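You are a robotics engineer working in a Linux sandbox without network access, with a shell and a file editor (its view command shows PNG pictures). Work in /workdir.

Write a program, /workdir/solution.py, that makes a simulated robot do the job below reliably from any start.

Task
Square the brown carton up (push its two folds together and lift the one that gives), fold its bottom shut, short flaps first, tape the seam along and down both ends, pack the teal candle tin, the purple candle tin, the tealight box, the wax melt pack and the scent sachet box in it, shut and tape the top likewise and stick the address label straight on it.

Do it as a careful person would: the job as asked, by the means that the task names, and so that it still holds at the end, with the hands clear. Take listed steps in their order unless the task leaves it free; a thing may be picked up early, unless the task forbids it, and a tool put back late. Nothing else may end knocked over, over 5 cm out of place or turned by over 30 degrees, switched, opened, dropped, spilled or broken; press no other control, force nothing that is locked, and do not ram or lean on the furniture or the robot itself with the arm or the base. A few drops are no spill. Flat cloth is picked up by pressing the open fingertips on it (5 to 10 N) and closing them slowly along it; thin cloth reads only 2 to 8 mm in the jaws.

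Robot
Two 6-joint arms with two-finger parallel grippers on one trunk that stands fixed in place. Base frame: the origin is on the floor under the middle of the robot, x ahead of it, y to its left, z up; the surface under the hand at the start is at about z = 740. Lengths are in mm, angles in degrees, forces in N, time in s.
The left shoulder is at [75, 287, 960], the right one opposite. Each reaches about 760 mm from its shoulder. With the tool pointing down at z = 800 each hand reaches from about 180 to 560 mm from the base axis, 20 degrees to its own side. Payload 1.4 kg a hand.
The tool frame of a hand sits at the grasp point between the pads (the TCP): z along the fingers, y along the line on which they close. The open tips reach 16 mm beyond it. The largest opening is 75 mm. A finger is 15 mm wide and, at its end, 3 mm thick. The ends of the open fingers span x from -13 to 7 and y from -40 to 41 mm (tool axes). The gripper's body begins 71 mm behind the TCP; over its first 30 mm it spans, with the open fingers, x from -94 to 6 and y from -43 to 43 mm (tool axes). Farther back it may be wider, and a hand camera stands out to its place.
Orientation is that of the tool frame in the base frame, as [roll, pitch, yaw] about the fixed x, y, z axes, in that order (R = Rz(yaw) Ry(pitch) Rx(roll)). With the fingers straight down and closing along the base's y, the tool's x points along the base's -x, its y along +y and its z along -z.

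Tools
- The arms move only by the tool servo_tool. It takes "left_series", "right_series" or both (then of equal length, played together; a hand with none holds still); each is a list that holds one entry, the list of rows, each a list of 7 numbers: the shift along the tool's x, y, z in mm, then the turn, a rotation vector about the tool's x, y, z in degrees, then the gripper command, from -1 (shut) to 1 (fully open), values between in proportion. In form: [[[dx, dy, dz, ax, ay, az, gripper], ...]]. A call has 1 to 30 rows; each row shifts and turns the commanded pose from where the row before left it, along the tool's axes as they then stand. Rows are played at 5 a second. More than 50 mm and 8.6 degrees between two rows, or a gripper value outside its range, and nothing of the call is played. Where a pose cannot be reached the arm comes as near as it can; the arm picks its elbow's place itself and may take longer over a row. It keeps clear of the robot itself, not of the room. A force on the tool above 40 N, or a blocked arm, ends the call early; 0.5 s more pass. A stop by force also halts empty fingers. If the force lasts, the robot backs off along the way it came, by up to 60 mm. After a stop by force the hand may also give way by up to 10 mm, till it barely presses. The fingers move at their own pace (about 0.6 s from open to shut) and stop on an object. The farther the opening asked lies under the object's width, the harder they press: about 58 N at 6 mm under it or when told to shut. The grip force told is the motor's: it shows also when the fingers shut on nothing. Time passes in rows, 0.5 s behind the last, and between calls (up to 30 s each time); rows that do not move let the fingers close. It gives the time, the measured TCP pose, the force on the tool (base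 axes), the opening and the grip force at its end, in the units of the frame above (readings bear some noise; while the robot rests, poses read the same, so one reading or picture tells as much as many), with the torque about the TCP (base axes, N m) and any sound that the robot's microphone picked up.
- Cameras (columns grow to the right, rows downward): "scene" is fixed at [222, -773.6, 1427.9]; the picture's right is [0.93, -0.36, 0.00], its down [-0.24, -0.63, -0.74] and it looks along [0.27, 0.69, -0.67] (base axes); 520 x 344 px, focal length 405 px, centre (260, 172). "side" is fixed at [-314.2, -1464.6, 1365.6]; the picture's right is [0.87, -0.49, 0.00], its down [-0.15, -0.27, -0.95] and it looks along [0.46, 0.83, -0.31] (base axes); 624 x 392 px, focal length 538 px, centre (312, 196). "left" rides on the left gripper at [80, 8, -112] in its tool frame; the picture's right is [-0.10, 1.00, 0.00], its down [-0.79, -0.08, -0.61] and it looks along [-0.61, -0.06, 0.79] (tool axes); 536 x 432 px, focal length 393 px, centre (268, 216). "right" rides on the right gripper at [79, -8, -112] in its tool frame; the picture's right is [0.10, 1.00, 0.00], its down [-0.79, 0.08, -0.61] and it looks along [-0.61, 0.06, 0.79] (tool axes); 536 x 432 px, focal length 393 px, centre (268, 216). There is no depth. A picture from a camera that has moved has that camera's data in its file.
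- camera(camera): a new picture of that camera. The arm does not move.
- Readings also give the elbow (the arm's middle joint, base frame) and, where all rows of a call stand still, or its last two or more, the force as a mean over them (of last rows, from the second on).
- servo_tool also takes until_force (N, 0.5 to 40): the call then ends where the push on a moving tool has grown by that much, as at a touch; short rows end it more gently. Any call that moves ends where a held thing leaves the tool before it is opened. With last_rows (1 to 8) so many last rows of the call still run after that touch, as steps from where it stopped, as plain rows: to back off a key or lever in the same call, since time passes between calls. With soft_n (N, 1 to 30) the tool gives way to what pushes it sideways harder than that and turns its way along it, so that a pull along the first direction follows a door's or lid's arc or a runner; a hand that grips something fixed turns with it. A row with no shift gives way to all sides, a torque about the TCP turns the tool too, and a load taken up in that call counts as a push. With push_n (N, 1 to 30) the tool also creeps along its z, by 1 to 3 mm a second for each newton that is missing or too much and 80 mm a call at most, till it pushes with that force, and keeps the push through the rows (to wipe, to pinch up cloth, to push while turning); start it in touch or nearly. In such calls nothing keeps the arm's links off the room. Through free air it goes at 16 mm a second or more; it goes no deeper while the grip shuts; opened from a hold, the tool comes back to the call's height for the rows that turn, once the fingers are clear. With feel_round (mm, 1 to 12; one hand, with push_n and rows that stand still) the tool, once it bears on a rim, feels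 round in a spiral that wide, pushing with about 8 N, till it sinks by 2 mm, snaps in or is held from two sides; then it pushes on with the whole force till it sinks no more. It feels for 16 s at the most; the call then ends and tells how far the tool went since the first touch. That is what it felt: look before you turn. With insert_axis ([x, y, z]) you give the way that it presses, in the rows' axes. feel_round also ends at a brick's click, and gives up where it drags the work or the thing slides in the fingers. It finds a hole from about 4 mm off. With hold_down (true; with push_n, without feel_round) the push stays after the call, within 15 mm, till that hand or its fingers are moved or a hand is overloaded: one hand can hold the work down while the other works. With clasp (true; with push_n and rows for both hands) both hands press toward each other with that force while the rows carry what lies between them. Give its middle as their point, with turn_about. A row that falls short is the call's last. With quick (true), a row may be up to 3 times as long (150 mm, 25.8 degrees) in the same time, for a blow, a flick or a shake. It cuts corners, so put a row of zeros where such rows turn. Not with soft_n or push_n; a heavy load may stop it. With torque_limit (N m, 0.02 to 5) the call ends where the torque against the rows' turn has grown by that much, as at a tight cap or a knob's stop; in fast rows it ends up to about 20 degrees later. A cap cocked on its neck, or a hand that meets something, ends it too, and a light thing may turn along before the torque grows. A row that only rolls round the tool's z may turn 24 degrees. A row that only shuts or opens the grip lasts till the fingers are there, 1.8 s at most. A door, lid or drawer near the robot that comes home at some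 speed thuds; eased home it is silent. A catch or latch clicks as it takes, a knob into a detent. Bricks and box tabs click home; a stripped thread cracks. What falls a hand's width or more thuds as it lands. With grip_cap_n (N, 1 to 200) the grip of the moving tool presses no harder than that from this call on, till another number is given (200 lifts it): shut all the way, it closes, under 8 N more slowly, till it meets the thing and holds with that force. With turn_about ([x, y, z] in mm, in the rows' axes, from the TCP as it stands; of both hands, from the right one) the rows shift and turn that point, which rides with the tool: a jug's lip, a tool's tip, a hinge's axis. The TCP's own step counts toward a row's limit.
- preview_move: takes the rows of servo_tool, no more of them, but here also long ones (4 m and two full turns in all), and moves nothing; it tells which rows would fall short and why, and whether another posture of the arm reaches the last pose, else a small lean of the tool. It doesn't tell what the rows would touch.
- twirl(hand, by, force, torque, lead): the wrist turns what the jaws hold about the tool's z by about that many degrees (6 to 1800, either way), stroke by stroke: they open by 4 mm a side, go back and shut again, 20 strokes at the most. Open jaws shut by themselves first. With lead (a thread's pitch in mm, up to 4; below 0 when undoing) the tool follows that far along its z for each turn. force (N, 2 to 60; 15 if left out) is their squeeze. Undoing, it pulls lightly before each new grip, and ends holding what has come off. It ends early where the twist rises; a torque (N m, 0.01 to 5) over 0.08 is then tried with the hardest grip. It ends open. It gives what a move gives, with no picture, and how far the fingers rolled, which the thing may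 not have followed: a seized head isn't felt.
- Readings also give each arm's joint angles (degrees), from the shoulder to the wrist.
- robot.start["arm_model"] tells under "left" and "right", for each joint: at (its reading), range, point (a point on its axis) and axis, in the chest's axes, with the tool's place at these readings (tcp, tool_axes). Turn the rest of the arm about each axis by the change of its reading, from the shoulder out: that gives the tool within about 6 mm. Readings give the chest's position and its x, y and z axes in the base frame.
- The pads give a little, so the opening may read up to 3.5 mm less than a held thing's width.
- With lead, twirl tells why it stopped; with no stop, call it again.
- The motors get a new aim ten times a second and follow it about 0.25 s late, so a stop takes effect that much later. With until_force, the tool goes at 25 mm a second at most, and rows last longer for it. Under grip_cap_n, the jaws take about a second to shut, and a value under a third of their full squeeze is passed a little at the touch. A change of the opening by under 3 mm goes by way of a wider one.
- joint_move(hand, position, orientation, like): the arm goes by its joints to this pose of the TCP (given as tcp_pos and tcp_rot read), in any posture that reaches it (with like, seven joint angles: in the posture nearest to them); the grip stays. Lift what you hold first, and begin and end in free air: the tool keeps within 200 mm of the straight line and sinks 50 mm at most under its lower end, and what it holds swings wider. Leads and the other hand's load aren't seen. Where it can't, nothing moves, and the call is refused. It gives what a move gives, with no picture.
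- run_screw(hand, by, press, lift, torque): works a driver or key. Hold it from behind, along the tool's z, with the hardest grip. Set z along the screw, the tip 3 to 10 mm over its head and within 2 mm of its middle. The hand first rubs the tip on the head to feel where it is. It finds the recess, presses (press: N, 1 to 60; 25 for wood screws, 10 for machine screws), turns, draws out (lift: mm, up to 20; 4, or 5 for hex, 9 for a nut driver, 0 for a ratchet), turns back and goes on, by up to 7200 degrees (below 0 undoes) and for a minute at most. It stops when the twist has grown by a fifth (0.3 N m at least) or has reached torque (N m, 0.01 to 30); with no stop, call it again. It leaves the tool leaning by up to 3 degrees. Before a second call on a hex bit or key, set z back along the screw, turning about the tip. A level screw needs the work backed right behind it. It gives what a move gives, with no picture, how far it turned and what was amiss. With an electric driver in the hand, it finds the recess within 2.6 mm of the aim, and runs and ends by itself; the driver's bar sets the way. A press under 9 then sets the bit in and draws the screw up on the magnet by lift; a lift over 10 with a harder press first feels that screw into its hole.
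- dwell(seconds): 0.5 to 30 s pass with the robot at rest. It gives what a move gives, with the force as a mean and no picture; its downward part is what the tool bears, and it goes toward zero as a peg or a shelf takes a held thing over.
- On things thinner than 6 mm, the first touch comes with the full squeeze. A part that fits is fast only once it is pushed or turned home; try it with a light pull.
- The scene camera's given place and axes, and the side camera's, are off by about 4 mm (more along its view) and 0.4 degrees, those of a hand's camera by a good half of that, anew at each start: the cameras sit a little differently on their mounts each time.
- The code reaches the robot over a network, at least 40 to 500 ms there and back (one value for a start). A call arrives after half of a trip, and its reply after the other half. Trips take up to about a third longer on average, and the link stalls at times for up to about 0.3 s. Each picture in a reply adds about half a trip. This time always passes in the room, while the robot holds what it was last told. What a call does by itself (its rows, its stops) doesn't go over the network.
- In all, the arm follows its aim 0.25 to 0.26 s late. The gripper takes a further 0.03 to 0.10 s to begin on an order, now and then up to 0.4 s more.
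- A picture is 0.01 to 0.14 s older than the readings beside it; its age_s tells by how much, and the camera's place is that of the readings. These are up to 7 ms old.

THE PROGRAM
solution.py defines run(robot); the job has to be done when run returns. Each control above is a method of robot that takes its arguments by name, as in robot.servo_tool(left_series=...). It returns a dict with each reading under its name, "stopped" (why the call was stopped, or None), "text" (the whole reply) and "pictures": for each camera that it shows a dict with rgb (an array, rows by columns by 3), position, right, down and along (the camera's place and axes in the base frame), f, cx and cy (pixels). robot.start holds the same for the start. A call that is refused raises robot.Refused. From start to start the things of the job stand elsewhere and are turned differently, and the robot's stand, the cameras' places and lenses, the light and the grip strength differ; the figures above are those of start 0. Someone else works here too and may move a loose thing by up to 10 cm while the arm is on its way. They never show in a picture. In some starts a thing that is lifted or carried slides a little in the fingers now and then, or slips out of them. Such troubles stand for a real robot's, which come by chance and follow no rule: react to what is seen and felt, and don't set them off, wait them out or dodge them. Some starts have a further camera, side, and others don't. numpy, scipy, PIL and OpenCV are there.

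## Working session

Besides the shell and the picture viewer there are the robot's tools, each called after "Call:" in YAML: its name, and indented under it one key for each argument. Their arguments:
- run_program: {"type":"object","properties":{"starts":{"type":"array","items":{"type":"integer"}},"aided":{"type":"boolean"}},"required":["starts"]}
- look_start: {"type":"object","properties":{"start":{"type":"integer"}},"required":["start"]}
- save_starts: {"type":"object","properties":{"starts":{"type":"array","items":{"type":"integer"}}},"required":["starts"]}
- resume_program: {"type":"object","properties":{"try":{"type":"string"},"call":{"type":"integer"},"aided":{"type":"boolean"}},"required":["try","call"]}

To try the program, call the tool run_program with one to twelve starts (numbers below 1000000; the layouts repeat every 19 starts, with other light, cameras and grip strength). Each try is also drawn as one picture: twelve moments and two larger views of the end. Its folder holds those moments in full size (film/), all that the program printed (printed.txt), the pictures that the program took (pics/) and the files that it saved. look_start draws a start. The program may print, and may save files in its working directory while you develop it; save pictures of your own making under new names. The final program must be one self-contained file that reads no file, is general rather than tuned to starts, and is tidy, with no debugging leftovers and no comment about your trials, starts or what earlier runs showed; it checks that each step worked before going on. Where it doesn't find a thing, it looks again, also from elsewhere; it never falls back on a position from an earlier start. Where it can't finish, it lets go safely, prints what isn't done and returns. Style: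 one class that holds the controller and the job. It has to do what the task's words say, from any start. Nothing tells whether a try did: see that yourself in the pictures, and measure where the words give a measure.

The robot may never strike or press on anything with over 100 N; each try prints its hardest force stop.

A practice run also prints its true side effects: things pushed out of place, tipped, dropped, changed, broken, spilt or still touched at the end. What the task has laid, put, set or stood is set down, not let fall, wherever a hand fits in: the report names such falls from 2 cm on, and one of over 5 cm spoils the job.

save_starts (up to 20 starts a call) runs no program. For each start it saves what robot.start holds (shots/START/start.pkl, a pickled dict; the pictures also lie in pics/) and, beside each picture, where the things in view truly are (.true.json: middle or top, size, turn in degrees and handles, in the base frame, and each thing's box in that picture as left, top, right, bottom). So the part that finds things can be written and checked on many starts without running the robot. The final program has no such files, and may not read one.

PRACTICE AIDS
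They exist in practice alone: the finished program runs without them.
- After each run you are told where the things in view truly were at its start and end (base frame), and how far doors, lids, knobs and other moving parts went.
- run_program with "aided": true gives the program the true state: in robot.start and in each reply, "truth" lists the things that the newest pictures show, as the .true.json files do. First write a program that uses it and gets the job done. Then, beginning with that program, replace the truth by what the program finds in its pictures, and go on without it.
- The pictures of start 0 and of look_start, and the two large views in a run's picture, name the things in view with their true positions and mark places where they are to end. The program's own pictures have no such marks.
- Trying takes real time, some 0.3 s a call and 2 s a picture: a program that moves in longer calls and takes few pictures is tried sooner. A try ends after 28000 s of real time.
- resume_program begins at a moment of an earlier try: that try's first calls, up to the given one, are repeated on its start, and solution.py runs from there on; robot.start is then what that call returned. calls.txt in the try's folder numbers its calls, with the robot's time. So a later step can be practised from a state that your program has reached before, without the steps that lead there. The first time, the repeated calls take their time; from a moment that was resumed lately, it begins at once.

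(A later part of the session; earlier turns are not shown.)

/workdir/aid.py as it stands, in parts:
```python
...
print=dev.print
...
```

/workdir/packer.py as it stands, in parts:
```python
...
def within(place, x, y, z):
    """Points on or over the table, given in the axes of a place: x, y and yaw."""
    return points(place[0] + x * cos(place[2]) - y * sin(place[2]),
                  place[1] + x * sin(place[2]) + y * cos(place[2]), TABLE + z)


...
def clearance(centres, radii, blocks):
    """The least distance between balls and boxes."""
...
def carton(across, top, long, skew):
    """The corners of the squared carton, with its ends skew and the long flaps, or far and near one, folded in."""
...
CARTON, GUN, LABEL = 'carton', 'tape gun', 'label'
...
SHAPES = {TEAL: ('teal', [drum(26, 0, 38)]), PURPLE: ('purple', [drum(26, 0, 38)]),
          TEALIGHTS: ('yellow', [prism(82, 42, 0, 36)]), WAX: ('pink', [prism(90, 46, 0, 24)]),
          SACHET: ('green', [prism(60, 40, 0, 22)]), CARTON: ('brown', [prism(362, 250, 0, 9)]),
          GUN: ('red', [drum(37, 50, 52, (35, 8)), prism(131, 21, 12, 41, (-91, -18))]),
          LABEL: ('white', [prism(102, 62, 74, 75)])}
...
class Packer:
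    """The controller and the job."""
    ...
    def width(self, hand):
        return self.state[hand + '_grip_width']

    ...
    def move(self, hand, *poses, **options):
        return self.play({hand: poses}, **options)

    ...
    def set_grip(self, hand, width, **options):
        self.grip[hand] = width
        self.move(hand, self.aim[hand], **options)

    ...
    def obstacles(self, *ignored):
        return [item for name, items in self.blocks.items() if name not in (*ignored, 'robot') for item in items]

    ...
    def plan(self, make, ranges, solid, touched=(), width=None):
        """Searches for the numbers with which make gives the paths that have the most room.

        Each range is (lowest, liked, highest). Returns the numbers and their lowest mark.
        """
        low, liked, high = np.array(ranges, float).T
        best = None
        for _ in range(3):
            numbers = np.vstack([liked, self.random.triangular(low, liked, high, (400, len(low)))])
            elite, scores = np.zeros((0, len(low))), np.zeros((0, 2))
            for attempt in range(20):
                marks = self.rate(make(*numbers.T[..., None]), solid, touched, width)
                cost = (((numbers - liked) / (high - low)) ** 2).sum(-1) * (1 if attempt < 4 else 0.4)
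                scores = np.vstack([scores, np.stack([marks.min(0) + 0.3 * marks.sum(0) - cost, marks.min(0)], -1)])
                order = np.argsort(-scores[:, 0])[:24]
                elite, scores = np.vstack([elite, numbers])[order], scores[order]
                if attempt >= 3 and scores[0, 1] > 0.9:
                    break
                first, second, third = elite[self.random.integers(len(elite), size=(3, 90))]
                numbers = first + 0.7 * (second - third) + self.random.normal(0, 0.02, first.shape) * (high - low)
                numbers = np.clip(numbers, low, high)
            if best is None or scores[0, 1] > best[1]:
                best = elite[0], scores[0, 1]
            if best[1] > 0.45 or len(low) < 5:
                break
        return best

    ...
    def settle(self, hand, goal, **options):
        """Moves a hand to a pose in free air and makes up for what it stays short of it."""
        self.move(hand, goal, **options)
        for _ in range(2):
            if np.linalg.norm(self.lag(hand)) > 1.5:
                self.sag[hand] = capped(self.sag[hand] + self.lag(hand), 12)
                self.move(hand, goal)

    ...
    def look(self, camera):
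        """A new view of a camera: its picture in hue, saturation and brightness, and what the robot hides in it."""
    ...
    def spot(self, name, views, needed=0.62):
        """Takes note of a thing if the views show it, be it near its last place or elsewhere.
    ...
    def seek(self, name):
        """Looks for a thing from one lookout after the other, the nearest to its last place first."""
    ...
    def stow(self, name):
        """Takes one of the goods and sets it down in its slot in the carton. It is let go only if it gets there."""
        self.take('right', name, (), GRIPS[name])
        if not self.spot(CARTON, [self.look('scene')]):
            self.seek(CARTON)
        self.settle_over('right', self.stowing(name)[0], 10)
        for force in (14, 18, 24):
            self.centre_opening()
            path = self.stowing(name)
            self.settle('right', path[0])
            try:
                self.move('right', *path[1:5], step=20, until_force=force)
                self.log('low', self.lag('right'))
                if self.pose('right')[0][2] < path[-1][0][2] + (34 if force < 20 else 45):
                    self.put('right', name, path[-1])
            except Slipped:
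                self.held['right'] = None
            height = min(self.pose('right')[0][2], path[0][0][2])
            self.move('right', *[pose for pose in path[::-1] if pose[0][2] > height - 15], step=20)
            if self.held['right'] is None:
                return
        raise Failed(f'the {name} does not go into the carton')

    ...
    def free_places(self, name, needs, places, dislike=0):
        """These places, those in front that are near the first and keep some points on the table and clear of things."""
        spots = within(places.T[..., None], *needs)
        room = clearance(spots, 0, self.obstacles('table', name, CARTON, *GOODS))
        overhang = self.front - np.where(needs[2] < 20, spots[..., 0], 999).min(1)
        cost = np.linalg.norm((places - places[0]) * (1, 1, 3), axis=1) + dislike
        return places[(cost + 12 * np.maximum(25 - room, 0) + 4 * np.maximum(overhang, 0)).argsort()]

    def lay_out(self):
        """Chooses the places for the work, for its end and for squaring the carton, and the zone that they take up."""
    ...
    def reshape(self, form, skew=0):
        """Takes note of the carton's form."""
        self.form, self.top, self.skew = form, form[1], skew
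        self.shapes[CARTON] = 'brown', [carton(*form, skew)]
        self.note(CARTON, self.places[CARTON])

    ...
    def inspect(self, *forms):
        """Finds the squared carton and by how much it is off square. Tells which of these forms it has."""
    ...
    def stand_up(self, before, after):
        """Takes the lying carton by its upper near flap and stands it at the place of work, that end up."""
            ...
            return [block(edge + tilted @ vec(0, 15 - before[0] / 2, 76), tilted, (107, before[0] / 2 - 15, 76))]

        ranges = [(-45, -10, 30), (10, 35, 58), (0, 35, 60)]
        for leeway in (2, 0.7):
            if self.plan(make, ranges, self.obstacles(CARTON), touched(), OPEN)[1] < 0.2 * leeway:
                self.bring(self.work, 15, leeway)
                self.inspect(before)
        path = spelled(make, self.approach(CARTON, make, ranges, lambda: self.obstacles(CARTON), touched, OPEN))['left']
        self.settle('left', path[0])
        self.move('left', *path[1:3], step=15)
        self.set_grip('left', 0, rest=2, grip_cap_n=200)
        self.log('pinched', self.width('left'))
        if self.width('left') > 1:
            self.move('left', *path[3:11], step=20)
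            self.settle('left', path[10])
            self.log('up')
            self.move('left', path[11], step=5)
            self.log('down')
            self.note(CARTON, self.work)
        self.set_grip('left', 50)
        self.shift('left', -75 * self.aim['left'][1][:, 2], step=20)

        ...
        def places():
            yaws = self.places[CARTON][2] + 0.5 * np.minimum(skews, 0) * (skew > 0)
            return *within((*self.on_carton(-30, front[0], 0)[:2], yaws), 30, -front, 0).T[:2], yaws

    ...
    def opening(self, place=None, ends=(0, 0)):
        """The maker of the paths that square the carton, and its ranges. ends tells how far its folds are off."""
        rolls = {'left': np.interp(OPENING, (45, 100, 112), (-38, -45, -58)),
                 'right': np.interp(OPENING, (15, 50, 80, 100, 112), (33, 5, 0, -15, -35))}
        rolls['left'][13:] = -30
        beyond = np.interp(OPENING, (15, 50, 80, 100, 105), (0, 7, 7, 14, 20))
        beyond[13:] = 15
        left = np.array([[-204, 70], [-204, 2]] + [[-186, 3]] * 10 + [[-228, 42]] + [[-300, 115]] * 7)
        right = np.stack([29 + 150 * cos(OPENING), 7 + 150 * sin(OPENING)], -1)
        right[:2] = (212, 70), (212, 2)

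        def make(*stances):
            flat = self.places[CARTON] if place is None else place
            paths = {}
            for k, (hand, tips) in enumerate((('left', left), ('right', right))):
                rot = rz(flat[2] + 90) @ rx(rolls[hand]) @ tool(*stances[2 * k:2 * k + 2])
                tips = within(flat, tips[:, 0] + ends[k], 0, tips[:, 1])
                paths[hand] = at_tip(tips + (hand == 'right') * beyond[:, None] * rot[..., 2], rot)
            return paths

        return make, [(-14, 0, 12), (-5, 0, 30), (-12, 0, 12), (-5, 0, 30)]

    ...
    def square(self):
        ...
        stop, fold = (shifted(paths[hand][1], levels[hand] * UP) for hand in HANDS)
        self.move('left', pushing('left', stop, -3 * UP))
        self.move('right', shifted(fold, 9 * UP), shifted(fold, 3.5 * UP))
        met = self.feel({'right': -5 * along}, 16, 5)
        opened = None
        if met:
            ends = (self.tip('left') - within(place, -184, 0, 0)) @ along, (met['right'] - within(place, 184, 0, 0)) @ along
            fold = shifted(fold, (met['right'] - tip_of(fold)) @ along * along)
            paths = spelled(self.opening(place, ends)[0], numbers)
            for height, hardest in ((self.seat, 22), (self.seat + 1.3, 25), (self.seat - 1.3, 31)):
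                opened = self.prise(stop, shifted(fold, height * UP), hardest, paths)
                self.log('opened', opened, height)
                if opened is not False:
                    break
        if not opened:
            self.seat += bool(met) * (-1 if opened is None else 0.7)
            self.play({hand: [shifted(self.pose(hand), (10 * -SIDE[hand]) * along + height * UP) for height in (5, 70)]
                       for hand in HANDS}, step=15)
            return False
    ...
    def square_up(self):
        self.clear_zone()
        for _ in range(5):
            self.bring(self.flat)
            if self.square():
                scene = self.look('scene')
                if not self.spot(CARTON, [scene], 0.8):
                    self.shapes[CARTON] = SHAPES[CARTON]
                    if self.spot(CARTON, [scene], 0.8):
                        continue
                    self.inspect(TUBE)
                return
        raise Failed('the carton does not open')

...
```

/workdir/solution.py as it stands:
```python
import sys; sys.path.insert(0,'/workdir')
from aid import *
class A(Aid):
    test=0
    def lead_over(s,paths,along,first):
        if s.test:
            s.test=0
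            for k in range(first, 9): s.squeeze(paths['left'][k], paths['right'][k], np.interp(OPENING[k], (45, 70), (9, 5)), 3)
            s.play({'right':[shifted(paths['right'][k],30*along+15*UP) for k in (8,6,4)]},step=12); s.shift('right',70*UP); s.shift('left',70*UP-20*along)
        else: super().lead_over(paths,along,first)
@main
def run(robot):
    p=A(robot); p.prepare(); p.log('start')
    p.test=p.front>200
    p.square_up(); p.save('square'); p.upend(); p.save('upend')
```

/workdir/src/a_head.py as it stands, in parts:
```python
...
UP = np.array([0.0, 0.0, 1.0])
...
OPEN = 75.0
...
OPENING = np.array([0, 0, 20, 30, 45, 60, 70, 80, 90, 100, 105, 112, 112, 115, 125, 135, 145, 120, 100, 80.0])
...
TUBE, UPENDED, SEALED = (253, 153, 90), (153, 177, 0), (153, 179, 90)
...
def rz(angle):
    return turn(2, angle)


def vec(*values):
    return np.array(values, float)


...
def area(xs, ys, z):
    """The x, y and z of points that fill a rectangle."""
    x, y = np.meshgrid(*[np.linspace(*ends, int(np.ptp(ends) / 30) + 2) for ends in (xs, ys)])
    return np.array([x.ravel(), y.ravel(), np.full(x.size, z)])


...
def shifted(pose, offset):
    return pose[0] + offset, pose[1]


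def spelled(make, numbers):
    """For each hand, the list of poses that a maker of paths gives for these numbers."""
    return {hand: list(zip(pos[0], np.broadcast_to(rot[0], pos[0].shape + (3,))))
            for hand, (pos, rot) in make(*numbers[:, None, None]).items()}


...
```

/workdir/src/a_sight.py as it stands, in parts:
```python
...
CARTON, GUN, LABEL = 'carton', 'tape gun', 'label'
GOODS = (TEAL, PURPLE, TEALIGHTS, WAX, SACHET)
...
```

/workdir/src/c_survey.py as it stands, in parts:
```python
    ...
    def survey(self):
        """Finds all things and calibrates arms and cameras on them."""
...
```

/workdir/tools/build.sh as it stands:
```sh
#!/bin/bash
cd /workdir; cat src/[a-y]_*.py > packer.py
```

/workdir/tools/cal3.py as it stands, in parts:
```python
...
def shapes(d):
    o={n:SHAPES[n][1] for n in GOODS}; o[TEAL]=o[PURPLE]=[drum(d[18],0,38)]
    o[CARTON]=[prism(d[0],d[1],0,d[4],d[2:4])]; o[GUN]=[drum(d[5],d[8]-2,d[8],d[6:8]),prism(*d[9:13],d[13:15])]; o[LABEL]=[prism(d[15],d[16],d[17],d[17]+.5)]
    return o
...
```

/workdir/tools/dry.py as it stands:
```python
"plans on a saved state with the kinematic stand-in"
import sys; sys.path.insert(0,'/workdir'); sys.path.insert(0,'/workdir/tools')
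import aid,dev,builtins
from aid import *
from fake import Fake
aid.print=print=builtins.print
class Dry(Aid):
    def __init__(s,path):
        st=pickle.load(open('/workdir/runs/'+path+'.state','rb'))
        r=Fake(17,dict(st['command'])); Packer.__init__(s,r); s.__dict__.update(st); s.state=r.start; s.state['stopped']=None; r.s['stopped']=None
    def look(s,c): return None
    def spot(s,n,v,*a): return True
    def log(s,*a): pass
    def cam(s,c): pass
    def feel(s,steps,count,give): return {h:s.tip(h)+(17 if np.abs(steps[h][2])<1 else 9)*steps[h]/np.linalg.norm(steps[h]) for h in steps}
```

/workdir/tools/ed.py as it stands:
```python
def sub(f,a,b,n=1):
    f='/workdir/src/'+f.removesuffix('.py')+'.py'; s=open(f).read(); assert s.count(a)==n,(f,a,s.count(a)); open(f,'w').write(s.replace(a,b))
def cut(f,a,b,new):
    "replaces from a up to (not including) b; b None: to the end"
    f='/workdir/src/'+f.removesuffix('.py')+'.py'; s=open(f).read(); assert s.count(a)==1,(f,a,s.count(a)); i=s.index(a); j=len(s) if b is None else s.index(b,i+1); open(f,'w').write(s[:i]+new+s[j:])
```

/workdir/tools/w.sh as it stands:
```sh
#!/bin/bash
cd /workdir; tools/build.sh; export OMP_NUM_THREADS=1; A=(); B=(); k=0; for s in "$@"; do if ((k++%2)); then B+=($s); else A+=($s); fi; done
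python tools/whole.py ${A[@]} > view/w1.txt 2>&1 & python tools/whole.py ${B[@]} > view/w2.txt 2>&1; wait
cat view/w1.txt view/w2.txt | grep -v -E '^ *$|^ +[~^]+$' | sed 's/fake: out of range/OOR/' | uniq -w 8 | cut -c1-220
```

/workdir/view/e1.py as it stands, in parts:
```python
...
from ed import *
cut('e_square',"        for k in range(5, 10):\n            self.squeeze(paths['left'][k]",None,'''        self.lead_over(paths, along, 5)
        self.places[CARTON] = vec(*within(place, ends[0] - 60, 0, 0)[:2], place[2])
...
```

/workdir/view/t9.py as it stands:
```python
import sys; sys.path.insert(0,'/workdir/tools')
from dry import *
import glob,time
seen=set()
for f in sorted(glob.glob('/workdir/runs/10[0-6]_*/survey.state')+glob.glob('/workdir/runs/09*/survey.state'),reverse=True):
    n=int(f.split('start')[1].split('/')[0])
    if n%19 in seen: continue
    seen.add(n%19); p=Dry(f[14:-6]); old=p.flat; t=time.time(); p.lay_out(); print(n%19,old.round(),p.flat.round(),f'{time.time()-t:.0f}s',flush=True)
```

```bash
cd /workdir; grep -n "^def area" -A6 src/a_head.py; cat > /tmp/e.py <<'E'
import sys; sys.path.insert(0,'/workdir/tools')
from ed import *
sub('e_square',"np.interp(OPENING, (15, 50, 80, 100, 105), (0, 7, 7, 14, 20))","np.interp(OPENING, (15, 45, 60, 100, 105), (0, 7, 12, 14, 20))")
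sub('e_square',"""            paths = spelled(self.opening(place, ends)[0], numbers)
""","""            paths = spelled(self.opening(place, ends)[0], numbers)
            paths['right'] = [shifted(pose, min(levels['right'], 0) * UP) for pose in paths['right']]
""")
sub('e_square',"""        best = None
        for place in self.free_places(CARTON, area((-181, 181), (-60, 125), 10), places, dislike):
""","""        leaning = [area((-170 - height, -170), (60, 125), height) for height in (40, 75)]
        best = None
        for place in self.free_places(CARTON, np.hstack([area((-181, 181), (-60, 125), 10), *leaning]), places, dislike):
""")
sub('h_job',"""        if not self.spot(CARTON, [self.look('scene')]):
            self.seek(CARTON)

    def bring""","""        agreed = self.spot(CARTON, [self.look('scene')])
        if self.form in (TUBE, UPENDED) and agreed < 0.72:
            self.inspect(self.form)
        elif not agreed:
            self.seek(CARTON)

    def bring""")
sub('h_job',"""        \"\"\"Takes the hands out of the way and finds the carton.\"\"\"""","""        \"\"\"Takes the hands out of the way and finds the carton. While its flaps are open, it may have gone skew.\"\"\"""")
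sub('h_job',"self.shapes[CARTON] = SHAPES[CARTON]\n","self.shapes[CARTON], self.form = SHAPES[CARTON], None\n")
cut('e_square',"        self.settle('left', path[0])\n        self.move('left', *path[1:3], step=15)","            self.move('left', *path[3:11]","""        outward = path[2][1].T @ rz(self.places[CARTON][2]) @ vec(0, -10, 0)
        self.settle('left', path[0])
        self.move('left', path[1], step=15)
        for _ in range(3):
            self.move('left', path[2], step=15)
            self.set_grip('left', 0, rest=2, grip_cap_n=200)
            self.log('pinched', self.width('left'))
            if self.width('left') < 8:
                break
            self.set_grip('left', OPEN)
            path = [(pos + rot @ outward, rot) for pos, rot in path]
        if 1 < self.width('left') < 8:
""")
E
python3 /tmp/e.py; tools/build.sh; python3 view/t9.py | sort -n | awk '{printf "%s %s %s %s| ",$1,$(NF-3),$(NF-2),$(NF-1)}'; grep -n "self.form\b" src/*.py | cut -c1-150; grep -h "spot carton" runs/104_*/log.txt | awk '{for(i=1;i<=NF;i++) if($i=="err") print int($(i-2)*20)/20}' | sort -n | uniq -c | tr '\n' ' '
```

```text
145:def area(xs, ys, z):
146-    """The x, y and z of points that fill a rectangle."""
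147-    x, y = np.meshgrid(*[np.linspace(*ends, int(np.ptp(ends) / 30) + 2) for ends in (xs, ys)])
148-    return np.array([x.ravel(), y.ravel(), np.full(x.size, z)])
149-
150-
151-def filled(rows, count):
0 385. -248. -98.]| 1 360. -224. -78.]| 2 310. -320. -91.]| 3 285. -344. -95.]| 4 410. -224. -78.]| 5 435. -344. -98.]| 6 385. -200. -88.]| 7 435. -215. -88.]| 8 385. -200. -91.]| 9 435. -200. -95.]| 10 410. -224. -78.]| 11 360. -224. -98.]| 12 385. -272. -91.]| 13 410. -272. -91.]| 14 360. -344. -98.]| 15 360. -344. -98.]| 16 435. -215. -88.]| 17 435. -224. -85.]| 18 360. -320. -98.]| src/b_motion.py:26:        self.form = None
src/e_square.py:54:        self.form, self.top, self.skew = form, form[1], skew
src/h_job.py:9:        if self.form in (TUBE, UPENDED) and agreed < 0.72:
src/h_job.py:10:            self.inspect(self.form)
src/h_job.py:38:                    self.shapes[CARTON], self.form = SHAPES[CARTON], None
src/h_job.py:48:            if self.form == TUBE and self.skew > 18:
src/h_job.py:50:            elif self.form == TUBE:
src/h_job.py:78:            if self.form == LYING:
      1 0.5       1 0.6       3 0.65       4 0.7       7 0.75      20 0.8      29 0.85      85 0.9     138 0.95     103 1 
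```

```bash
cd /workdir; grep -H " over " runs/10[1-4]_*/log.txt | sed -E 's/runs.//; s/.log.txt:[0-9]+ over L\([^)]*\)\([^)]*\)//; s/kw=45|[lr]w=135//g' | cut -c1-110 | tr -s ' '| head -20; sed -i 's/area((-170 - height, -170), (60, 125), height)/area((-158 - height, -158), (60, 115), height)/' src/e_square.py;  tools/build.sh; python3 view/t9.py | sort -n | awk '{printf "%s %s %s %s| ",$1,$(NF-3),$(NF-2),$(NF-1)}'
```

```text
101_start10 R(392 -136 841)(-0 -0 17) C(392 -139 742)y-81t0 
101_start3 R(301 -230 848)(3 -0 20) C(305 -230 742)y-95t0 
102_start0 R(386 -140 836)(-0 -1 14) C(386 -129 742)y-90t0 
102_start1 R(373 -146 847)(1 -1 19) C(366 -137 742)y-86t0 
102_start11 R(356 -123 851)(-0 -1 17) C(357 -136 742)y-95t0 
102_start12 R(384 -187 847)(-3 -0 20) 
102_start13 R(416 -152 845)(-1 -5 13) C(423 -146 742)y-93t0 
102_start14 R(374 -194 846)(0 -2 18) C(389 -191 742)y-86t0 
102_start15 R(383 -221 847)(-2 -4 17) C(379 -210 745)y-101t3 ktf=-7 ltf=12 
102_start16 R(434 -140 849)(0 -3 16) C(433 -143 742)y-87t0 
102_start4 R(379 -135 848)(2 -3 18) C(382 -136 742)y-84t0 
102_start5 R(405 -201 840)(-1 -0 15) C(404 -185 742)y-86t0 
102_start6 R(378 -131 848)(-0 -2 17) C(383 -131 742)y-87t0 
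102_start8 R(423 -127 840)(-3 -2 14) C(422 -108 742)y-94t0 ltf=4 
103_start1 R(389 -193 851)(-3 -6 19) C(381 -189 745)y-103t3 ktf=-7 
103_start10 R(394 -128 836)(-1 -3 11) C(387 -123 742)y-80t0 
103_start11 R(367 -140 849)(-1 -4 16) C(368 -149 742)y-99t0 
103_start13 R(420 -217 842)(0 -2 15) C(428 -208 742)y-96t0 
103_start16 R(438 -144 850)(0 -4 16) C(437 -147 742)y-90t0 
103_start17 R(435 -128 847)(-0 -1 18) C(452 -138 742)y-86t0 
0 385. -224. -91.]| 1 360. -296. -98.]| 2 335. -296. -95.]| 3 285. -344. -95.]| 4 410. -224. -78.]| 5 435. -344. -98.]| 6 385. -200. -88.]| 7 435. -215. -88.]| 8 410. -200. -98.]| 9 435. -200. -95.]| 10 410. -224. -78.]| 11 360. -224. -98.]| 12 385. -272. -91.]| 13 385. -224. -98.]| 14 360. -344. -98.]| 15 385. -344. -91.]| 16 435. -215. -88.]| 17 435. -224. -85.]| 18 360. -320. -98.]| 
```

```bash
cd /workdir; cat > view/t11.py <<'E'
import sys; sys.path.insert(0,'/workdir/tools')
from dry import *
import glob,time
seen=set()
for f in sorted(glob.glob('/workdir/runs/10[0-6]_*/survey.state')+glob.glob('/workdir/runs/09*/survey.state'),reverse=True):
    n=int(f.split('start')[1].split('/')[0])
    if n%19 in seen or n%19 not in (0,1,13,14,15,18,5): continue
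    seen.add(n%19); p=Dry(f[14:-6]); old=p.flat; p.lay_out()
    lean=np.hstack([area((-184-h,-184),(60,126),h) for h in (10,40,75)])
    o=[]
    for pl in (old,p.flat,vec(410,-224,-78),vec(385,-224,-82)):
        S=within(pl,*lean); c=min((clearance(S,0,B),k) for k,B in p.blocks.items() if k not in (CARTON,'table','robot',*GOODS))
        make,rng=p.opening(pl); x,m=Packer.plan(p,make,rng,p.obstacles('table',CARTON,*GOODS),p.blocks['table'],0)
        o.append(f'{pl.round()} {c[0]:.0f} {c[1][:5]} m{m:.1f}')
    print(n%19,f.split('/')[3],p.places[LABEL].round(),p.front,*o,sep=' | ',flush=True)
E
python3 view/t11.py; grep -n "LABEL:" -A2 src/a_sight.py | head; grep -n "def note" -A22 src/c_survey.py
```

```text
5 | 104_start24 | [597.   1.  -4.] | 300.0 | [ 435. -300.  -98.] 0 label m1.0 | [ 435. -344.  -98.] 44 label m1.0 | [ 410. -224.  -78.] 50 label m1.0 | [ 385. -224.  -82.] 60 label m1.0
1 | 104_start20 | [566. -14. -30.] | 212.0 | [ 360. -300.  -98.] 3 label m1.0 | [ 360. -296.  -98.] 0 label m1.0 | [ 410. -224.  -78.] 13 label m0.5 | [ 385. -224.  -82.] 25 label m0.7
0 | 104_start19 | [560.  69.  -2.] | 252.0 | [ 400. -215.  -88.] -2 label m1.0 | [ 385. -224.  -91.] 8 label m1.0 | [ 410. -224.  -78.] 26 label m0.5 | [ 385. -224.  -82.] 35 label m1.0
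18 | 103_start18 | [466.  99. -19.] | 192.0 | [ 410. -220.  -78.] 0 label m1.0 | [ 360. -320.  -98.] 94 label m1.0 | [ 410. -224.  -78.] 0 label m0.9 | [ 385. -224.  -82.] 0 label m1.0
13 | 103_start13 | [597.  38.  -8.] | 244.0 | [ 410. -300.  -95.] 35 label m0.2 | [ 385. -224.  -98.] 0 label m1.0 | [ 410. -224.  -78.] 54 label m0.8 | [ 385. -224.  -82.] 64 label m1.0
15 | 102_start15 | [555. -48.   1.] | 208.0 | [ 375. -296.  -98.] -2 label m1.0 | [ 385. -344.  -91.] 9 label m1.0 | [ 410. -224.  -78.] 10 label m1.0 | [ 385. -224.  -82.] 21 label m1.0
14 | 102_start14 | [551. -65.   9.] | 240.0 | [ 375. -272.  -90.] -1 label m1.0 | [ 360. -344.  -98.] 5 label m1.0 | [ 410. -224.  -78.] 21 label m1.0 | [ 385. -224.  -82.] 23 label m1.0
274:          LABEL: ('white', [prism(102, 62, 74, 75)])}
275-# The goods, when they lie on another side
276-TIPPED = {**dict.fromkeys((TEAL, PURPLE), [[drum(26, -19, 19)[np.arange(48) % 6 < 2] @ rx(90) + 26 * UP]]),
--
281:        LABEL: [prism(122, 120, 0, 75, (35, 0)), prism(100, 60, 72, 77)]}
282-LOOKOUTS = [('left', (330, 300)), ('left', (560, 300)), ('left', (700, 120)), ('right', (640, -80)),
283-            ('right', (330, -30)), ('right', (560, -620)), ('right', (350, -620)), ('right', (450, -300))]
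97:    def note(self, name, place):
98-        """Takes note of where a thing lies."""
99-        self.places[name] = place = np.array(place, float)
100-        rot = rz(place[2])
101-        self.blocks[name] = [block(rot @ (part.min(0) + part.max(0)) / 2 + vec(*place[:2], TABLE), rot,
102-                                   np.ptp(part, axis=0) / 2) for part in BULK.get(name, self.shapes[name][1])]
103-
104-    def find_poster(self, views):
105-        """Finds the poster by the bright edge of its foot."""
106-        x, y, yaw = np.meshgrid(np.arange(540, 880, 7), np.arange(-450, -60, 20), np.arange(-15, 16, 3))
107-        rots = rz(yaw.reshape(-1, 1))
108-        feet = np.stack([x.ravel(), y.ravel(), np.full(x.size, TABLE)], -1)
109-        lines = feet[:, None] + np.linspace(-210, 210, 22)[:, None] * rots[..., 1]
110-        best = brightening(views, lines, 9 * rots[..., 0]).argmax()
111-        foot, board = feet[best], rots[best, 0] @ ry(18)
112-        self.behind = foot[0] + 50
113-        self.blocks['poster'] = [block(foot + board @ vec(75, 0, 130), board, (80, 230, 190))]
114-        self.blocks['decor'] = [block(foot + vec(200, 0, 0), np.eye(3), (80, 1200, 130)),
115-                                block(foot + vec(260, 0, 0), np.eye(3), (50, 1200, 600))]
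116-
117-    def find_edges(self, views):
118-        """Finds the table's front and left edges."""
119-        spots = np.array([self.places[name][:2] for name in GOODS])
```

```bash
cd /workdir; cat > view/t12.py <<'E'
import sys; sys.path.insert(0,'/workdir/tools')
from dry import *
import glob
class Stop(Exception): pass
p=Dry(sorted(glob.glob('/workdir/runs/107_start31/stand_up@*'))[0][14:-6])
p.blocks={k:v for k,v in p.blocks.items() if k in('table','robot',CARTON)}
def plan(make,ranges,*a):
    ranges=[ranges[0],(10,35,54),ranges[2]]; x,m=Packer.plan(p,make,ranges,*a); raise Stop(f'{m:5.1f}')
p.plan=plan
for yaw in (-98,-88,-78):
  for x in (335,360,385,410,435):
    o=[]
    for y in (-200,-248,-296,-344):
        flat=vec(x,y,yaw); p.places[CARTON]=vec(*within(flat,-70,0,0)[:2],yaw); p.reshape(TUBE)
        try: p.stand_up(TUBE,UPENDED)
        except Stop as e: o.append(str(e))
    print(yaw,x,*o,flush=True)
E
python3 view/t12.py
```

```text
-98 335  -0.1  -0.1  -0.0  -0.0
-98 360   0.5   0.5   0.7   0.7
-98 385   1.0   1.0   1.0   1.0
-98 410   1.0   1.0   1.0   1.0
-98 435   1.0   1.0   1.0   1.0
-88 335  -0.5  -0.5  -0.4  -0.4
-88 360  -0.1  -0.1  -0.1  -0.1
-88 385   0.5   0.5   0.5   0.5
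-88 410   1.0   1.0   1.0   1.0
-88 435   1.0   1.0   1.0   1.0
-78 335  -0.8  -1.0  -1.0  -1.6
-78 360  -0.1  -0.1  -0.2  -0.4
-78 385  -0.1  -0.1  -0.1  -0.2
-78 410   0.9   1.0   1.0   0.5
-78 435   1.0   1.0   1.0   1.0
```

```bash
cd /workdir; tools/w.sh 14 3 | grep -v slack | uniq | head -30; tools/build.sh; cp tools/full.py solution.py; cat solution.py
```

```text
The job is done.
14 flat [ 360. -344.  -98.] work [ 409. -215.  -65.] final [ 425. -235.  -65.] 21s
   carrying:0.52 |square |upend folding:0.41 |far |shut |tape |upright |goods |near2 |shut2 hold_aside:0.53 |tape2 |laid |label |gun
The job is done.
3 flat [ 285. -344.  -88.] work [ 405. -200.  -63.] final [ 425. -235.  -67.] 32s
   opening:0.42 |square stand_up:-0.85 
 |upend folding:0.40 |far |shut |tape |upright |goods |end
import sys; sys.path.insert(0,'/workdir')
from aid import *
@main
def run(robot):
    p=Aid(robot); GOODSLOG[0]=LABELLOG[0]=1; p.work_through()
```

Call:
run_program:
  starts: [67,70,71,72,73,74,75,76,78,79,82,83]
  aided: true

```text
start 67: the program ran to its end; ended at 1902 s after 1086 calls; force stops 0; side effects: none; picture: runs/108_start67/film.png
truly, at the start (base frame, mm): brown carton middle [483.0, -95.0, 742.0], turned -92.0 degrees; candle tin middle [380.0, 279.0, 759.0], turned 80.0 degrees; brown carton inside top [439.0, -94.0, 818.0], turned -92.0 degrees; candle tin middle [555.0, 394.0, 759.0], turned 2.0 degrees; tealight box middle [473.0, 100.0, 758.0], turned 103.0 degrees; wax melt pack middle [559.0, 201.0, 752.0], turned 87.0 degrees; scent sachet box middle [386.0, 169.0, 751.0], turned -153.0 degrees; address label middle [655.0, 173.0, 815.0], turned -121.0 degrees; brown carton left bottom flap middle [400.0, -62.0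, 748.0], turned to 0.0 degrees (shut 90.0, open 0.0); brown carton front bottom flap middle [394.0, -92.0, 742.0], turned to 0.0 degrees (shut 90.0, open 0.0); brown carton back bottom flap middle [388.0, -241.0, 751.0], turned to 0.0 degrees (shut 90.0, open 0.0); brown carton left wall middle [484.0, -65.0, 748.0], turned to 2.0 degrees (shut 90.0, open 0.0); brown carton right bottom flap middle [391.0, -272.0, 744.0], turned to -0.0 degrees (shut 90.0, open 0.0); brown carton back wall middle [477.0, -245.0, 751.0], turned to 178.0 degrees (shut 90.0, open 0.0); label feeder middle [683.0, 156.0, 777.0], turned -121.0 degrees; brown carton right wall middle [476.0, -275.0, 744.0], turned to 2.0 degrees (shut 90.0, open 0.0)
truly, at the end (base frame, mm): candle tin middle [446.0, -155.0, 766.0], turned -142.0 degrees; brown carton inside top [429.0, -200.0, 748.0], turned -62.0 degrees; candle tin middle [478.0, -199.0, 765.0], turned -69.0 degrees; tealight box middle [409.0, -214.0, 765.0], turned 122.0 degrees; wax melt pack middle [399.0, -191.0, 795.0], turned -61.0 degrees; scent sachet box middle [452.0, -167.0, 795.0], turned -60.0 degrees; address label middle [378.0, -187.0, 845.0], turned -150.0 degrees
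truly, parts that move: brown carton left bottom flap turns from 90 (shut) to 0 (open) degrees: 0 at the start, 0 to 158.6 on the way, 89.7 at the end; brown carton front bottom flap turns from 90 (shut) to 0 (open) degrees: 0 at the start, -2.8 to 90.5 on the way, 90 at the end; brown carton back bottom flap turns from 90 (shut) to 0 (open) degrees: 0 at the start, -14.8 to 90.4 on the way, 90 at the end; brown carton left wall turns from 90 (shut) to 0 (open) degrees: 2 at the start, 2 to 135 on the way, 88.8 at the end; brown carton right bottom flap turns from 90 (shut) to 0 (open) degrees: -0 at the start, -0 to 156.2 on the way, 89.7 at the end; brown carton back wall turns from 90 (shut) to 0 (open) degrees: 178 at the start, 45 to 178 on the way, 91.2 at the end; brown carton right wall turns from 90 (shut) to 0 (open) degrees: 2 at the start, 2 to 135 on the way, 88.8 at the end; brown carton left top flap turns from 90 (shut) to 0 (open) degrees: 0 at the start, 0 to 96.8 on the way, 89.9 at the end
The job is done.

start 70: the program ran to its end; ended at 1701 s after 880 calls; force stops 0; side effects: none; picture: runs/108_start70/film.png
truly, at the start (base frame, mm): candle tin middle [467.0, 68.0, 759.0], turned 179.0 degrees; brown carton inside top [397.0, -170.0, 818.0], turned -108.0 degrees; candle tin middle [310.0, 189.0, 759.0], turned 133.0 degrees; tealight box middle [327.0, -3.0, 758.0], turned 46.0 degrees; wax melt pack middle [429.0, 202.0, 752.0], turned -166.0 degrees; scent sachet box middle [589.0, 201.0, 751.0], turned 57.0 degrees; address label middle [611.0, 42.0, 815.0], turned -98.0 degrees; brown carton left bottom flap middle [368.0, -129.0, 748.0], turned to 0.0 degrees (shut 90.0, open 0.0); brown carton front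 bottom flap middle [355.0, -157.0, 742.0], turned to 0.0 degrees (shut 90.0, open 0.0); brown carton back bottom flap middle [310.0, -300.0, 751.0], turned to 0.0 degrees (shut 90.0, open 0.0); brown carton left wall middle [449.0, -155.0, 748.0], turned to 2.0 degrees (shut 90.0, open 0.0); brown carton right bottom flap middle [304.0, -330.0, 744.0], turned to -0.0 degrees (shut 90.0, open 0.0); brown carton back wall middle [394.0, -327.0, 751.0], turned to 178.0 degrees (shut 90.0, open 0.0); brown carton right wall middle [385.0, -356.0, 744.0], turned to 2.0 degrees (shut 90.0, open 0.0); brown carton left top flap middle [530.0, -181.0, 748.0], turned to 0.0 degrees (shut 90.0, open 0.0); brown carton front top flap middle [524.0, -211.0, 742.0], turned to 0.0 degrees (shut 90.0, open 0.0)
truly, at the end (base frame, mm): brown carton middle [512.0, -161.0, 792.0], turned -61.0 degrees; candle tin middle [473.0, -161.0, 765.0], turned -55.0 degrees; brown carton inside top [445.0, -198.0, 748.0], turned -61.0 degrees; candle tin middle [504.0, -206.0, 766.0], turned -48.0 degrees; tealight box middle [423.0, -209.0, 765.0], turned 117.0 degrees; wax melt pack middle [409.0, -187.0, 795.0], turned -61.0 degrees; scent sachet box middle [471.0, -177.0, 796.0], turned 123.0 degrees; address label middle [454.0, -145.0, 845.0], turned -150.0 degrees
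truly, parts that move: brown carton left bottom flap turns from 90 (shut) to 0 (open) degrees: 0 at the start, 0 to 161 on the way, 89.7 at the end; brown carton front bottom flap turns from 90 (shut) to 0 (open) degrees: 0 at the start, 0 to 90.5 on the way, 90 at the end; brown carton back bottom flap turns from 90 (shut) to 0 (open) degrees: 0 at the start, -13.3 to 90.4 on the way, 90 at the end; brown carton left wall turns from 90 (shut) to 0 (open) degrees: 2 at the start, 2 to 135 on the way, 89.4 at the end; brown carton right bottom flap turns from 90 (shut) to 0 (open) degrees: -0 at the start, -0 to 152.1 on the way, 89.7 at the end; brown carton back wall turns from 90 (shut) to 0 (open) degrees: 178 at the start, 45 to 178 on the way, 90.6 at the end; brown carton right wall turns from 90 (shut) to 0 (open) degrees: 2 at the start, 2 to 135 on the way, 89.4 at the end; brown carton left top flap turns from 90 (shut) to 0 (open) degrees: 0 at the start, 0 to 113.1 on the way, 90 at the end
The job is done.

start 71: the program ran to its end; ended at 1720 s after 868 calls; force stops 0; side effects: none; picture: runs/108_start71/film.png
truly, at the start (base frame, mm): brown carton middle [405.0, -320.0, 742.0], turned -59.0 degrees; candle tin middle [467.0, -19.0, 759.0], turned 65.0 degrees; brown carton inside top [367.0, -343.0, 818.0], turned -59.0 degrees; candle tin middle [298.0, -95.0, 759.0], turned 75.0 degrees; tealight box middle [369.0, 125.0, 758.0], turned 148.0 degrees; wax melt pack middle [336.0, 30.0, 752.0], turned 4.0 degrees; scent sachet box middle [562.0, -214.0, 751.0], turned -70.0 degrees; address label middle [566.0, -66.0, 815.0], turned -80.0 degrees; brown carton left bottom flap middle [317.0, -338.0, 748.0],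 turned to 0.0 degrees (shut 90.0, open 0.0); brown carton left wall middle [389.0, -294.0, 748.0], turned to 2.0 degrees (shut 90.0, open 0.0); brown carton front bottom flap middle [329.0, -365.0, 742.0], turned to 0.0 degrees (shut 90.0, open 0.0); brown carton left top flap middle [462.0, -250.0, 748.0], turned to 0.0 degrees (shut 90.0, open 0.0); brown carton front top flap middle [481.0, -274.0, 742.0], turned to 0.0 degrees (shut 90.0, open 0.0); brown carton back bottom flap middle [406.0, -494.0, 751.0], turned to 0.0 degrees (shut 90.0, open 0.0); brown carton back wall middle [482.0, -448.0, 751.0], turned to 178.0 degrees (shut 90.0, open 0.0); brown carton right bottom flap middle [425.0, -518.0, 744.0], turned to -0.0 degrees (shut 90.0, open 0.0)
truly, at the end (base frame, mm): brown carton middle [505.0, -204.0, 792.0], turned -67.0 degrees; candle tin middle [463.0, -183.0, 766.0], turned -158.0 degrees; brown carton inside top [435.0, -234.0, 748.0], turned -67.0 degrees; candle tin middle [488.0, -235.0, 765.0], turned 144.0 degrees; tealight box middle [410.0, -241.0, 765.0], turned -67.0 degrees; wax melt pack middle [409.0, -229.0, 795.0], turned -69.0 degrees; scent sachet box middle [467.0, -214.0, 796.0], turned -67.0 degrees; address label middle [392.0, -218.0, 845.0], turned -158.0 degrees; brown carton back wall middle [366.0, -268.0, 792.0], turned to 91.7 degrees (shut 90.0, open 0.0)
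truly, parts that move: brown carton left bottom flap turns from 90 (shut) to 0 (open) degrees: 0 at the start, 0 to 158 on the way, 89.7 at the end; brown carton left wall turns from 90 (shut) to 0 (open) degrees: 2 at the start, 2 to 135 on the way, 88.3 at the end; brown carton front bottom flap turns from 90 (shut) to 0 (open) degrees: 0 at the start, 0 to 90.5 on the way, 90 at the end; brown carton left top flap turns from 90 (shut) to 0 (open) degrees: 0 at the start, 0 to 104.4 on the way, 89.9 at the end; brown carton front top flap turns from 90 (shut) to 0 (open) degrees: 0 at the start, -13.7 to 90.3 on the way, 90.3 at the end; brown carton back bottom flap turns from 90 (shut) to 0 (open) degrees: 0 at the start, -12.8 to 90.6 on the way, 90 at the end; brown carton back wall turns from 90 (shut) to 0 (open) degrees: 178 at the start, 45 to 178 on the way, 91.7 at the end; brown carton right bottom flap turns from 90 (shut) to 0 (open) degrees: -0 at the start, -0.2 to 163.8 on the way, 89.7 at the end
The job is done.

start 72: the program ran to its end; ended at 517 s after 259 calls; force stops 0; side effects: pk carton left top is still touched; picture: runs/108_start72/film.png
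truly, at the start (base frame, mm): candle tin middle [445.0, 243.0, 759.0], turned 143.0 degrees; brown carton inside top [311.0, -197.0, 818.0], turned -61.0 degrees; candle tin middle [330.0, 120.0, 759.0], turned 65.0 degrees; tealight box middle [304.0, 9.0, 758.0], turned 46.0 degrees; wax melt pack middle [543.0, 140.0, 752.0], turned 146.0 degrees; scent sachet box middle [240.0, 149.0, 751.0], turned 168.0 degrees; address label middle [548.0, -41.0, 815.0], turned -88.0 degrees; brown carton left bottom flap middle [262.0, -190.0, 748.0], turned to 0.0 degrees (shut 90.0, open 0.0); brown carton front bottom flap middle [273.0, -219.0, 742.0], turned to 0.0 degrees (shut 90.0, open 0.0); brown carton left wall middle [336.0, -149.0, 748.0], turned to 2.0 degrees (shut 90.0, open 0.0); brown carton back bottom flap middle [346.0, -349.0, 751.0], turned to 0.0 degrees (shut 90.0, open 0.0); brown carton back wall middle [423.0, -306.0, 751.0], turned to 178.0 degrees (shut 90.0, open 0.0); brown carton left top flap middle [410.0, -108.0, 748.0], turned to 0.0 degrees (shut 90.0, open 0.0); brown carton front top flap middle [428.0, -132.0, 742.0], turned to 0.0 degrees (shut 90.0, open 0.0); brown carton right bottom flap middle [364.0, -374.0, 744.0], turned to -0.0 degrees (shut 90.0, open 0.0); brown carton right wall middle [438.0, -333.0, 744.0], turned to 2.0 degrees (shut 90.0, open 0.0)
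truly, at the end (base frame, mm): brown carton middle [245.0, -306.0, 742.0], turned 9.0 degrees; candle tin middle [445.0, 243.0, 759.0], turned 143.0 degrees; brown carton inside top [252.0, -350.0, 818.0], turned 9.0 degrees; candle tin middle [330.0, 120.0, 759.0], turned 65.0 degrees; tealight box middle [303.0, 11.0, 758.0], turned 44.0 degrees; wax melt pack middle [543.0, 140.0, 752.0], turned 146.0 degrees; scent sachet box middle [240.0, 149.0, 751.0], turned 168.0 degrees; address label middle [548.0, -41.0, 815.0], turned -88.0 degrees; brown carton left bottom flap middle [198.0, -399.0, 805.0], turned to 0.2 degrees (shut 90.0, open 0.0); brown carton left wall middle [185.0, -315.0, 805.0], turned to 52.9 degrees (shut 90.0, open 0.0); brown carton front bottom flap middle [259.0, -394.0, 742.0], turned to 0.9 degrees (shut 90.0, open 0.0); brown carton back bottom flap middle [348.0, -380.0, 861.0], turned to 6.0 degrees (shut 90.0, open 0.0); brown carton back wall middle [334.0, -292.0, 865.0], turned to 127.1 degrees (shut 90.0, open 0.0); brown carton left top flap middle [172.0, -231.0, 804.0], turned to 1.7 degrees (shut 90.0, open 0.0); brown carton right bottom flap middle [409.0, -367.0, 802.0], turned to -1.5 degrees (shut 90.0, open 0.0); brown carton front top flap middle [232.0, -218.0, 742.0], turned to 0.6 degrees (shut 90.0, open 0.0)
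truly, parts that move: brown carton left bottom flap turns from 90 (shut) to 0 (open) degrees: 0 at the start, -2.4 to 0.2 on the way, 0.2 at the end; brown carton front bottom flap turns from 90 (shut) to 0 (open) degrees: 0 at the start, 0 to 5.6 on the way, 0.9 at the end; brown carton left wall turns from 90 (shut) to 0 (open) degrees: 2 at the start, 2 to 135 on the way, 52.9 at the end; brown carton back bottom flap turns from 90 (shut) to 0 (open) degrees: 0 at the start, 0 to 21.6 on the way, 6 at the end; brown carton back wall turns from 90 (shut) to 0 (open) degrees: 178 at the start, 45 to 178 on the way, 127.1 at the end; brown carton left top flap turns from 90 (shut) to 0 (open) degrees: 0 at the start, 0 to 6.8 on the way, 1.7 at the end; brown carton front top flap turns from 90 (shut) to 0 (open) degrees: 0 at the start, 0 to 0.7 on the way, 0.6 at the end; brown carton right bottom flap turns from 90 (shut) to 0 (open) degrees: -0 at the start, -9.9 to -0 on the way, -1.5 at the end
Gave up: there is no room for the hands at the carton. Not done: upend it; fold the bottom's short flaps and far flap; fold the bottom's near flap; tape the bottom; stand the carton upright; pack the teal candle tin; pack the purple candle tin; pack the tealight box; pack the wax melt pack; pack the scent sachet box; fold the top's short flaps and near flap; fold the top's far flap; tape the top; lay the label on; press it down straight; put the tape gun back

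start 73: the program ran to its end; ended at 1555 s after 880 calls; force stops 0; side effects: none; picture: runs/108_start73/film.png
truly, at the start (base frame, mm): brown carton middle [491.0, -235.0, 742.0], turned -99.0 degrees; candle tin middle [580.0, -56.0, 759.0], turned -10.0 degrees; brown carton inside top [447.0, -228.0, 818.0], turned -99.0 degrees; candle tin middle [412.0, 159.0, 759.0], turned 167.0 degrees; tealight box middle [465.0, 17.0, 758.0], turned -87.0 degrees; wax melt pack middle [639.0, 165.0, 752.0], turned 175.0 degrees; scent sachet box middle [605.0, 58.0, 751.0], turned 131.0 degrees; address label middle [705.0, -1.0, 815.0], turned -113.0 degrees; brown carton left bottom flap middle [412.0, -192.0, 748.0], turned to 0.0 degrees (shut 90.0, open 0.0); brown carton front bottom flap middle [404.0, -221.0, 742.0], turned to 0.0 degrees (shut 90.0, open 0.0); brown carton left wall middle [496.0, -205.0, 748.0], turned to 2.0 degrees (shut 90.0, open 0.0); brown carton back bottom flap middle [380.0, -369.0, 751.0], turned to 0.0 degrees (shut 90.0, open 0.0); brown carton right bottom flap middle [379.0, -399.0, 744.0], turned to -0.0 degrees (shut 90.0, open 0.0); brown carton back wall middle [468.0, -383.0, 751.0], turned to 178.0 degrees (shut 90.0, open 0.0); brown carton left top flap middle [580.0, -218.0, 748.0], turned to 0.0 degrees (shut 90.0, open 0.0); brown carton front top flap middle [579.0, -249.0, 742.0], turned to 0.0 degrees (shut 90.0, open 0.0)
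truly, at the end (base frame, mm): candle tin middle [467.0, -137.0, 766.0], turned 33.0 degrees; brown carton inside top [442.0, -194.0, 748.0], turned -66.0 degrees; candle tin middle [490.0, -187.0, 764.0], turned 72.0 degrees; tealight box middle [419.0, -200.0, 765.0], turned -68.0 degrees; wax melt pack middle [408.0, -177.0, 795.0], turned -73.0 degrees; scent sachet box middle [467.0, -159.0, 796.0], turned -66.0 degrees; address label middle [462.0, -142.0, 845.0], turned -157.0 degrees
truly, parts that move: brown carton left bottom flap turns from 90 (shut) to 0 (open) degrees: 0 at the start, 0 to 163 on the way, 89.7 at the end; brown carton front bottom flap turns from 90 (shut) to 0 (open) degrees: 0 at the start, 0 to 90.7 on the way, 90 at the end; brown carton left wall turns from 90 (shut) to 0 (open) degrees: 2 at the start, 2 to 135 on the way, 88.8 at the end; brown carton back bottom flap turns from 90 (shut) to 0 (open) degrees: 0 at the start, -12.7 to 90.5 on the way, 90 at the end; brown carton right bottom flap turns from 90 (shut) to 0 (open) degrees: -0 at the start, -0 to 147.4 on the way, 89.7 at the end; brown carton back wall turns from 90 (shut) to 0 (open) degrees: 178 at the start, 45 to 178 on the way, 91.2 at the end; brown carton left top flap turns from 90 (shut) to 0 (open) degrees: 0 at the start, -1 to 113.4 on the way, 90 at the end; brown carton front top flap turns from 90 (shut) to 0 (open) degrees: 0 at the start, -13.8 to 90.3 on the way, 90.3 at the end
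The job is done.

start 74: the program ran to its end; ended at 1926 s after 932 calls; force stops 0; side effects: none; picture: runs/108_start74/film.png
truly, at the start (base frame, mm): brown carton middle [523.0, -275.0, 742.0], turned -90.0 degrees; candle tin middle [574.0, -93.0, 759.0], turned 18.0 degrees; brown carton inside top [478.0, -275.0, 818.0], turned -90.0 degrees; candle tin middle [519.0, 170.0, 759.0], turned 50.0 degrees; tealight box middle [378.0, 59.0, 758.0], turned 87.0 degrees; wax melt pack middle [459.0, -36.0, 752.0], turned -107.0 degrees; scent sachet box middle [629.0, 112.0, 751.0], turned 145.0 degrees; address label middle [666.0, -40.0, 815.0], turned -90.0 degrees; brown carton left bottom flap middle [438.0, -245.0, 748.0], turned to 0.0 degrees (shut 90.0, open 0.0); brown carton front bottom flap middle [434.0, -275.0, 742.0], turned to 0.0 degrees (shut 90.0, open 0.0); brown carton left wall middle [523.0, -245.0, 748.0], turned to 2.0 degrees (shut 90.0, open 0.0); brown carton back bottom flap middle [434.0, -425.0, 751.0], turned to 0.0 degrees (shut 90.0, open 0.0); brown carton left top flap middle [608.0, -245.0, 748.0], turned to 0.0 degrees (shut 90.0, open 0.0); brown carton right bottom flap middle [438.0, -455.0, 744.0], turned to -0.0 degrees (shut 90.0, open 0.0); brown carton back wall middle [523.0, -425.0, 751.0], turned to 178.0 degrees (shut 90.0, open 0.0); brown carton right wall middle [523.0, -455.0, 744.0], turned to 2.0 degrees (shut 90.0, open 0.0)
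truly, at the end (base frame, mm): brown carton middle [513.0, -169.0, 792.0], turned -66.0 degrees; candle tin middle [459.0, -153.0, 766.0], turned 117.0 degrees; brown carton inside top [443.0, -201.0, 748.0], turned -66.0 degrees; candle tin middle [491.0, -200.0, 765.0], turned -33.0 degrees; tealight box middle [422.0, -212.0, 765.0], turned 116.0 degrees; wax melt pack middle [414.0, -187.0, 795.0], turned -65.0 degrees; scent sachet box middle [469.0, -168.0, 796.0], turned -65.0 degrees; address label middle [396.0, -174.0, 845.0], turned -158.0 degrees
truly, parts that move: brown carton left bottom flap turns from 90 (shut) to 0 (open) degrees: 0 at the start, 0 to 158.5 on the way, 89.7 at the end; brown carton front bottom flap turns from 90 (shut) to 0 (open) degrees: 0 at the start, 0 to 90.5 on the way, 90 at the end; brown carton left wall turns from 90 (shut) to 0 (open) degrees: 2 at the start, 2 to 135 on the way, 88.9 at the end; brown carton back bottom flap turns from 90 (shut) to 0 (open) degrees: 0 at the start, -13.2 to 90.4 on the way, 90 at the end; brown carton left top flap turns from 90 (shut) to 0 (open) degrees: 0 at the start, 0 to 106.8 on the way, 90 at the end; brown carton right bottom flap turns from 90 (shut) to 0 (open) degrees: -0 at the start, -0 to 149.6 on the way, 89.7 at the end; brown carton back wall turns from 90 (shut) to 0 (open) degrees: 178 at the start, 45 to 178 on the way, 91.1 at the end; brown carton right wall turns from 90 (shut) to 0 (open) degrees: 2 at the start, 2 to 135 on the way, 88.9 at the end
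The job is done.

start 75: the program ran to its end; ended at 1615 s after 888 calls; force stops 0; side effects: none; picture: runs/108_start75/film.png
truly, at the start (base frame, mm): brown carton middle [392.0, -186.0, 742.0], turned -78.0 degrees; candle tin middle [363.0, 43.0, 759.0], turned -120.0 degrees; brown carton inside top [348.0, -195.0, 818.0], turned -78.0 degrees; candle tin middle [592.0, -39.0, 759.0], turned -5.0 degrees; tealight box middle [266.0, 140.0, 758.0], turned 94.0 degrees; wax melt pack middle [308.0, 250.0, 752.0], turned 126.0 degrees; scent sachet box middle [411.0, 284.0, 751.0], turned 141.0 degrees; address label middle [475.0, 99.0, 815.0], turned -108.0 degrees; brown carton left bottom flap middle [303.0, -174.0, 748.0], turned to 0.0 degrees (shut 90.0, open 0.0); label feeder middle [506.0, 89.0, 777.0], turned -108.0 degrees; brown carton front bottom flap middle [305.0, -205.0, 742.0], turned to 0.0 degrees (shut 90.0, open 0.0); brown carton left wall middle [386.0, -156.0, 748.0], turned to 2.0 degrees (shut 90.0, open 0.0); brown carton back bottom flap middle [337.0, -351.0, 751.0], turned to 0.0 degrees (shut 90.0, open 0.0); brown carton left top flap middle [469.0, -138.0, 748.0], turned to 0.0 degrees (shut 90.0, open 0.0); brown carton back wall middle [424.0, -332.0, 751.0], turned to 178.0 degrees (shut 90.0, open 0.0); brown carton front top flap middle [479.0, -167.0, 742.0], turned to 0.0 degrees (shut 90.0, open 0.0)
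truly, at the end (base frame, mm): brown carton middle [510.0, -160.0, 792.0], turned -62.0 degrees; candle tin middle [457.0, -150.0, 766.0], turned 71.0 degrees; brown carton inside top [442.0, -196.0, 748.0], turned -62.0 degrees; candle tin middle [494.0, -190.0, 765.0], turned -160.0 degrees; tealight box middle [425.0, -204.0, 765.0], turned 120.0 degrees; wax melt pack middle [410.0, -187.0, 795.0], turned -60.0 degrees; scent sachet box middle [465.0, -168.0, 795.0], turned -61.0 degrees; address label middle [396.0, -173.0, 845.0], turned -149.0 degrees; red tape gun middle [451.0, -588.0, 769.0], turned 28.0 degrees
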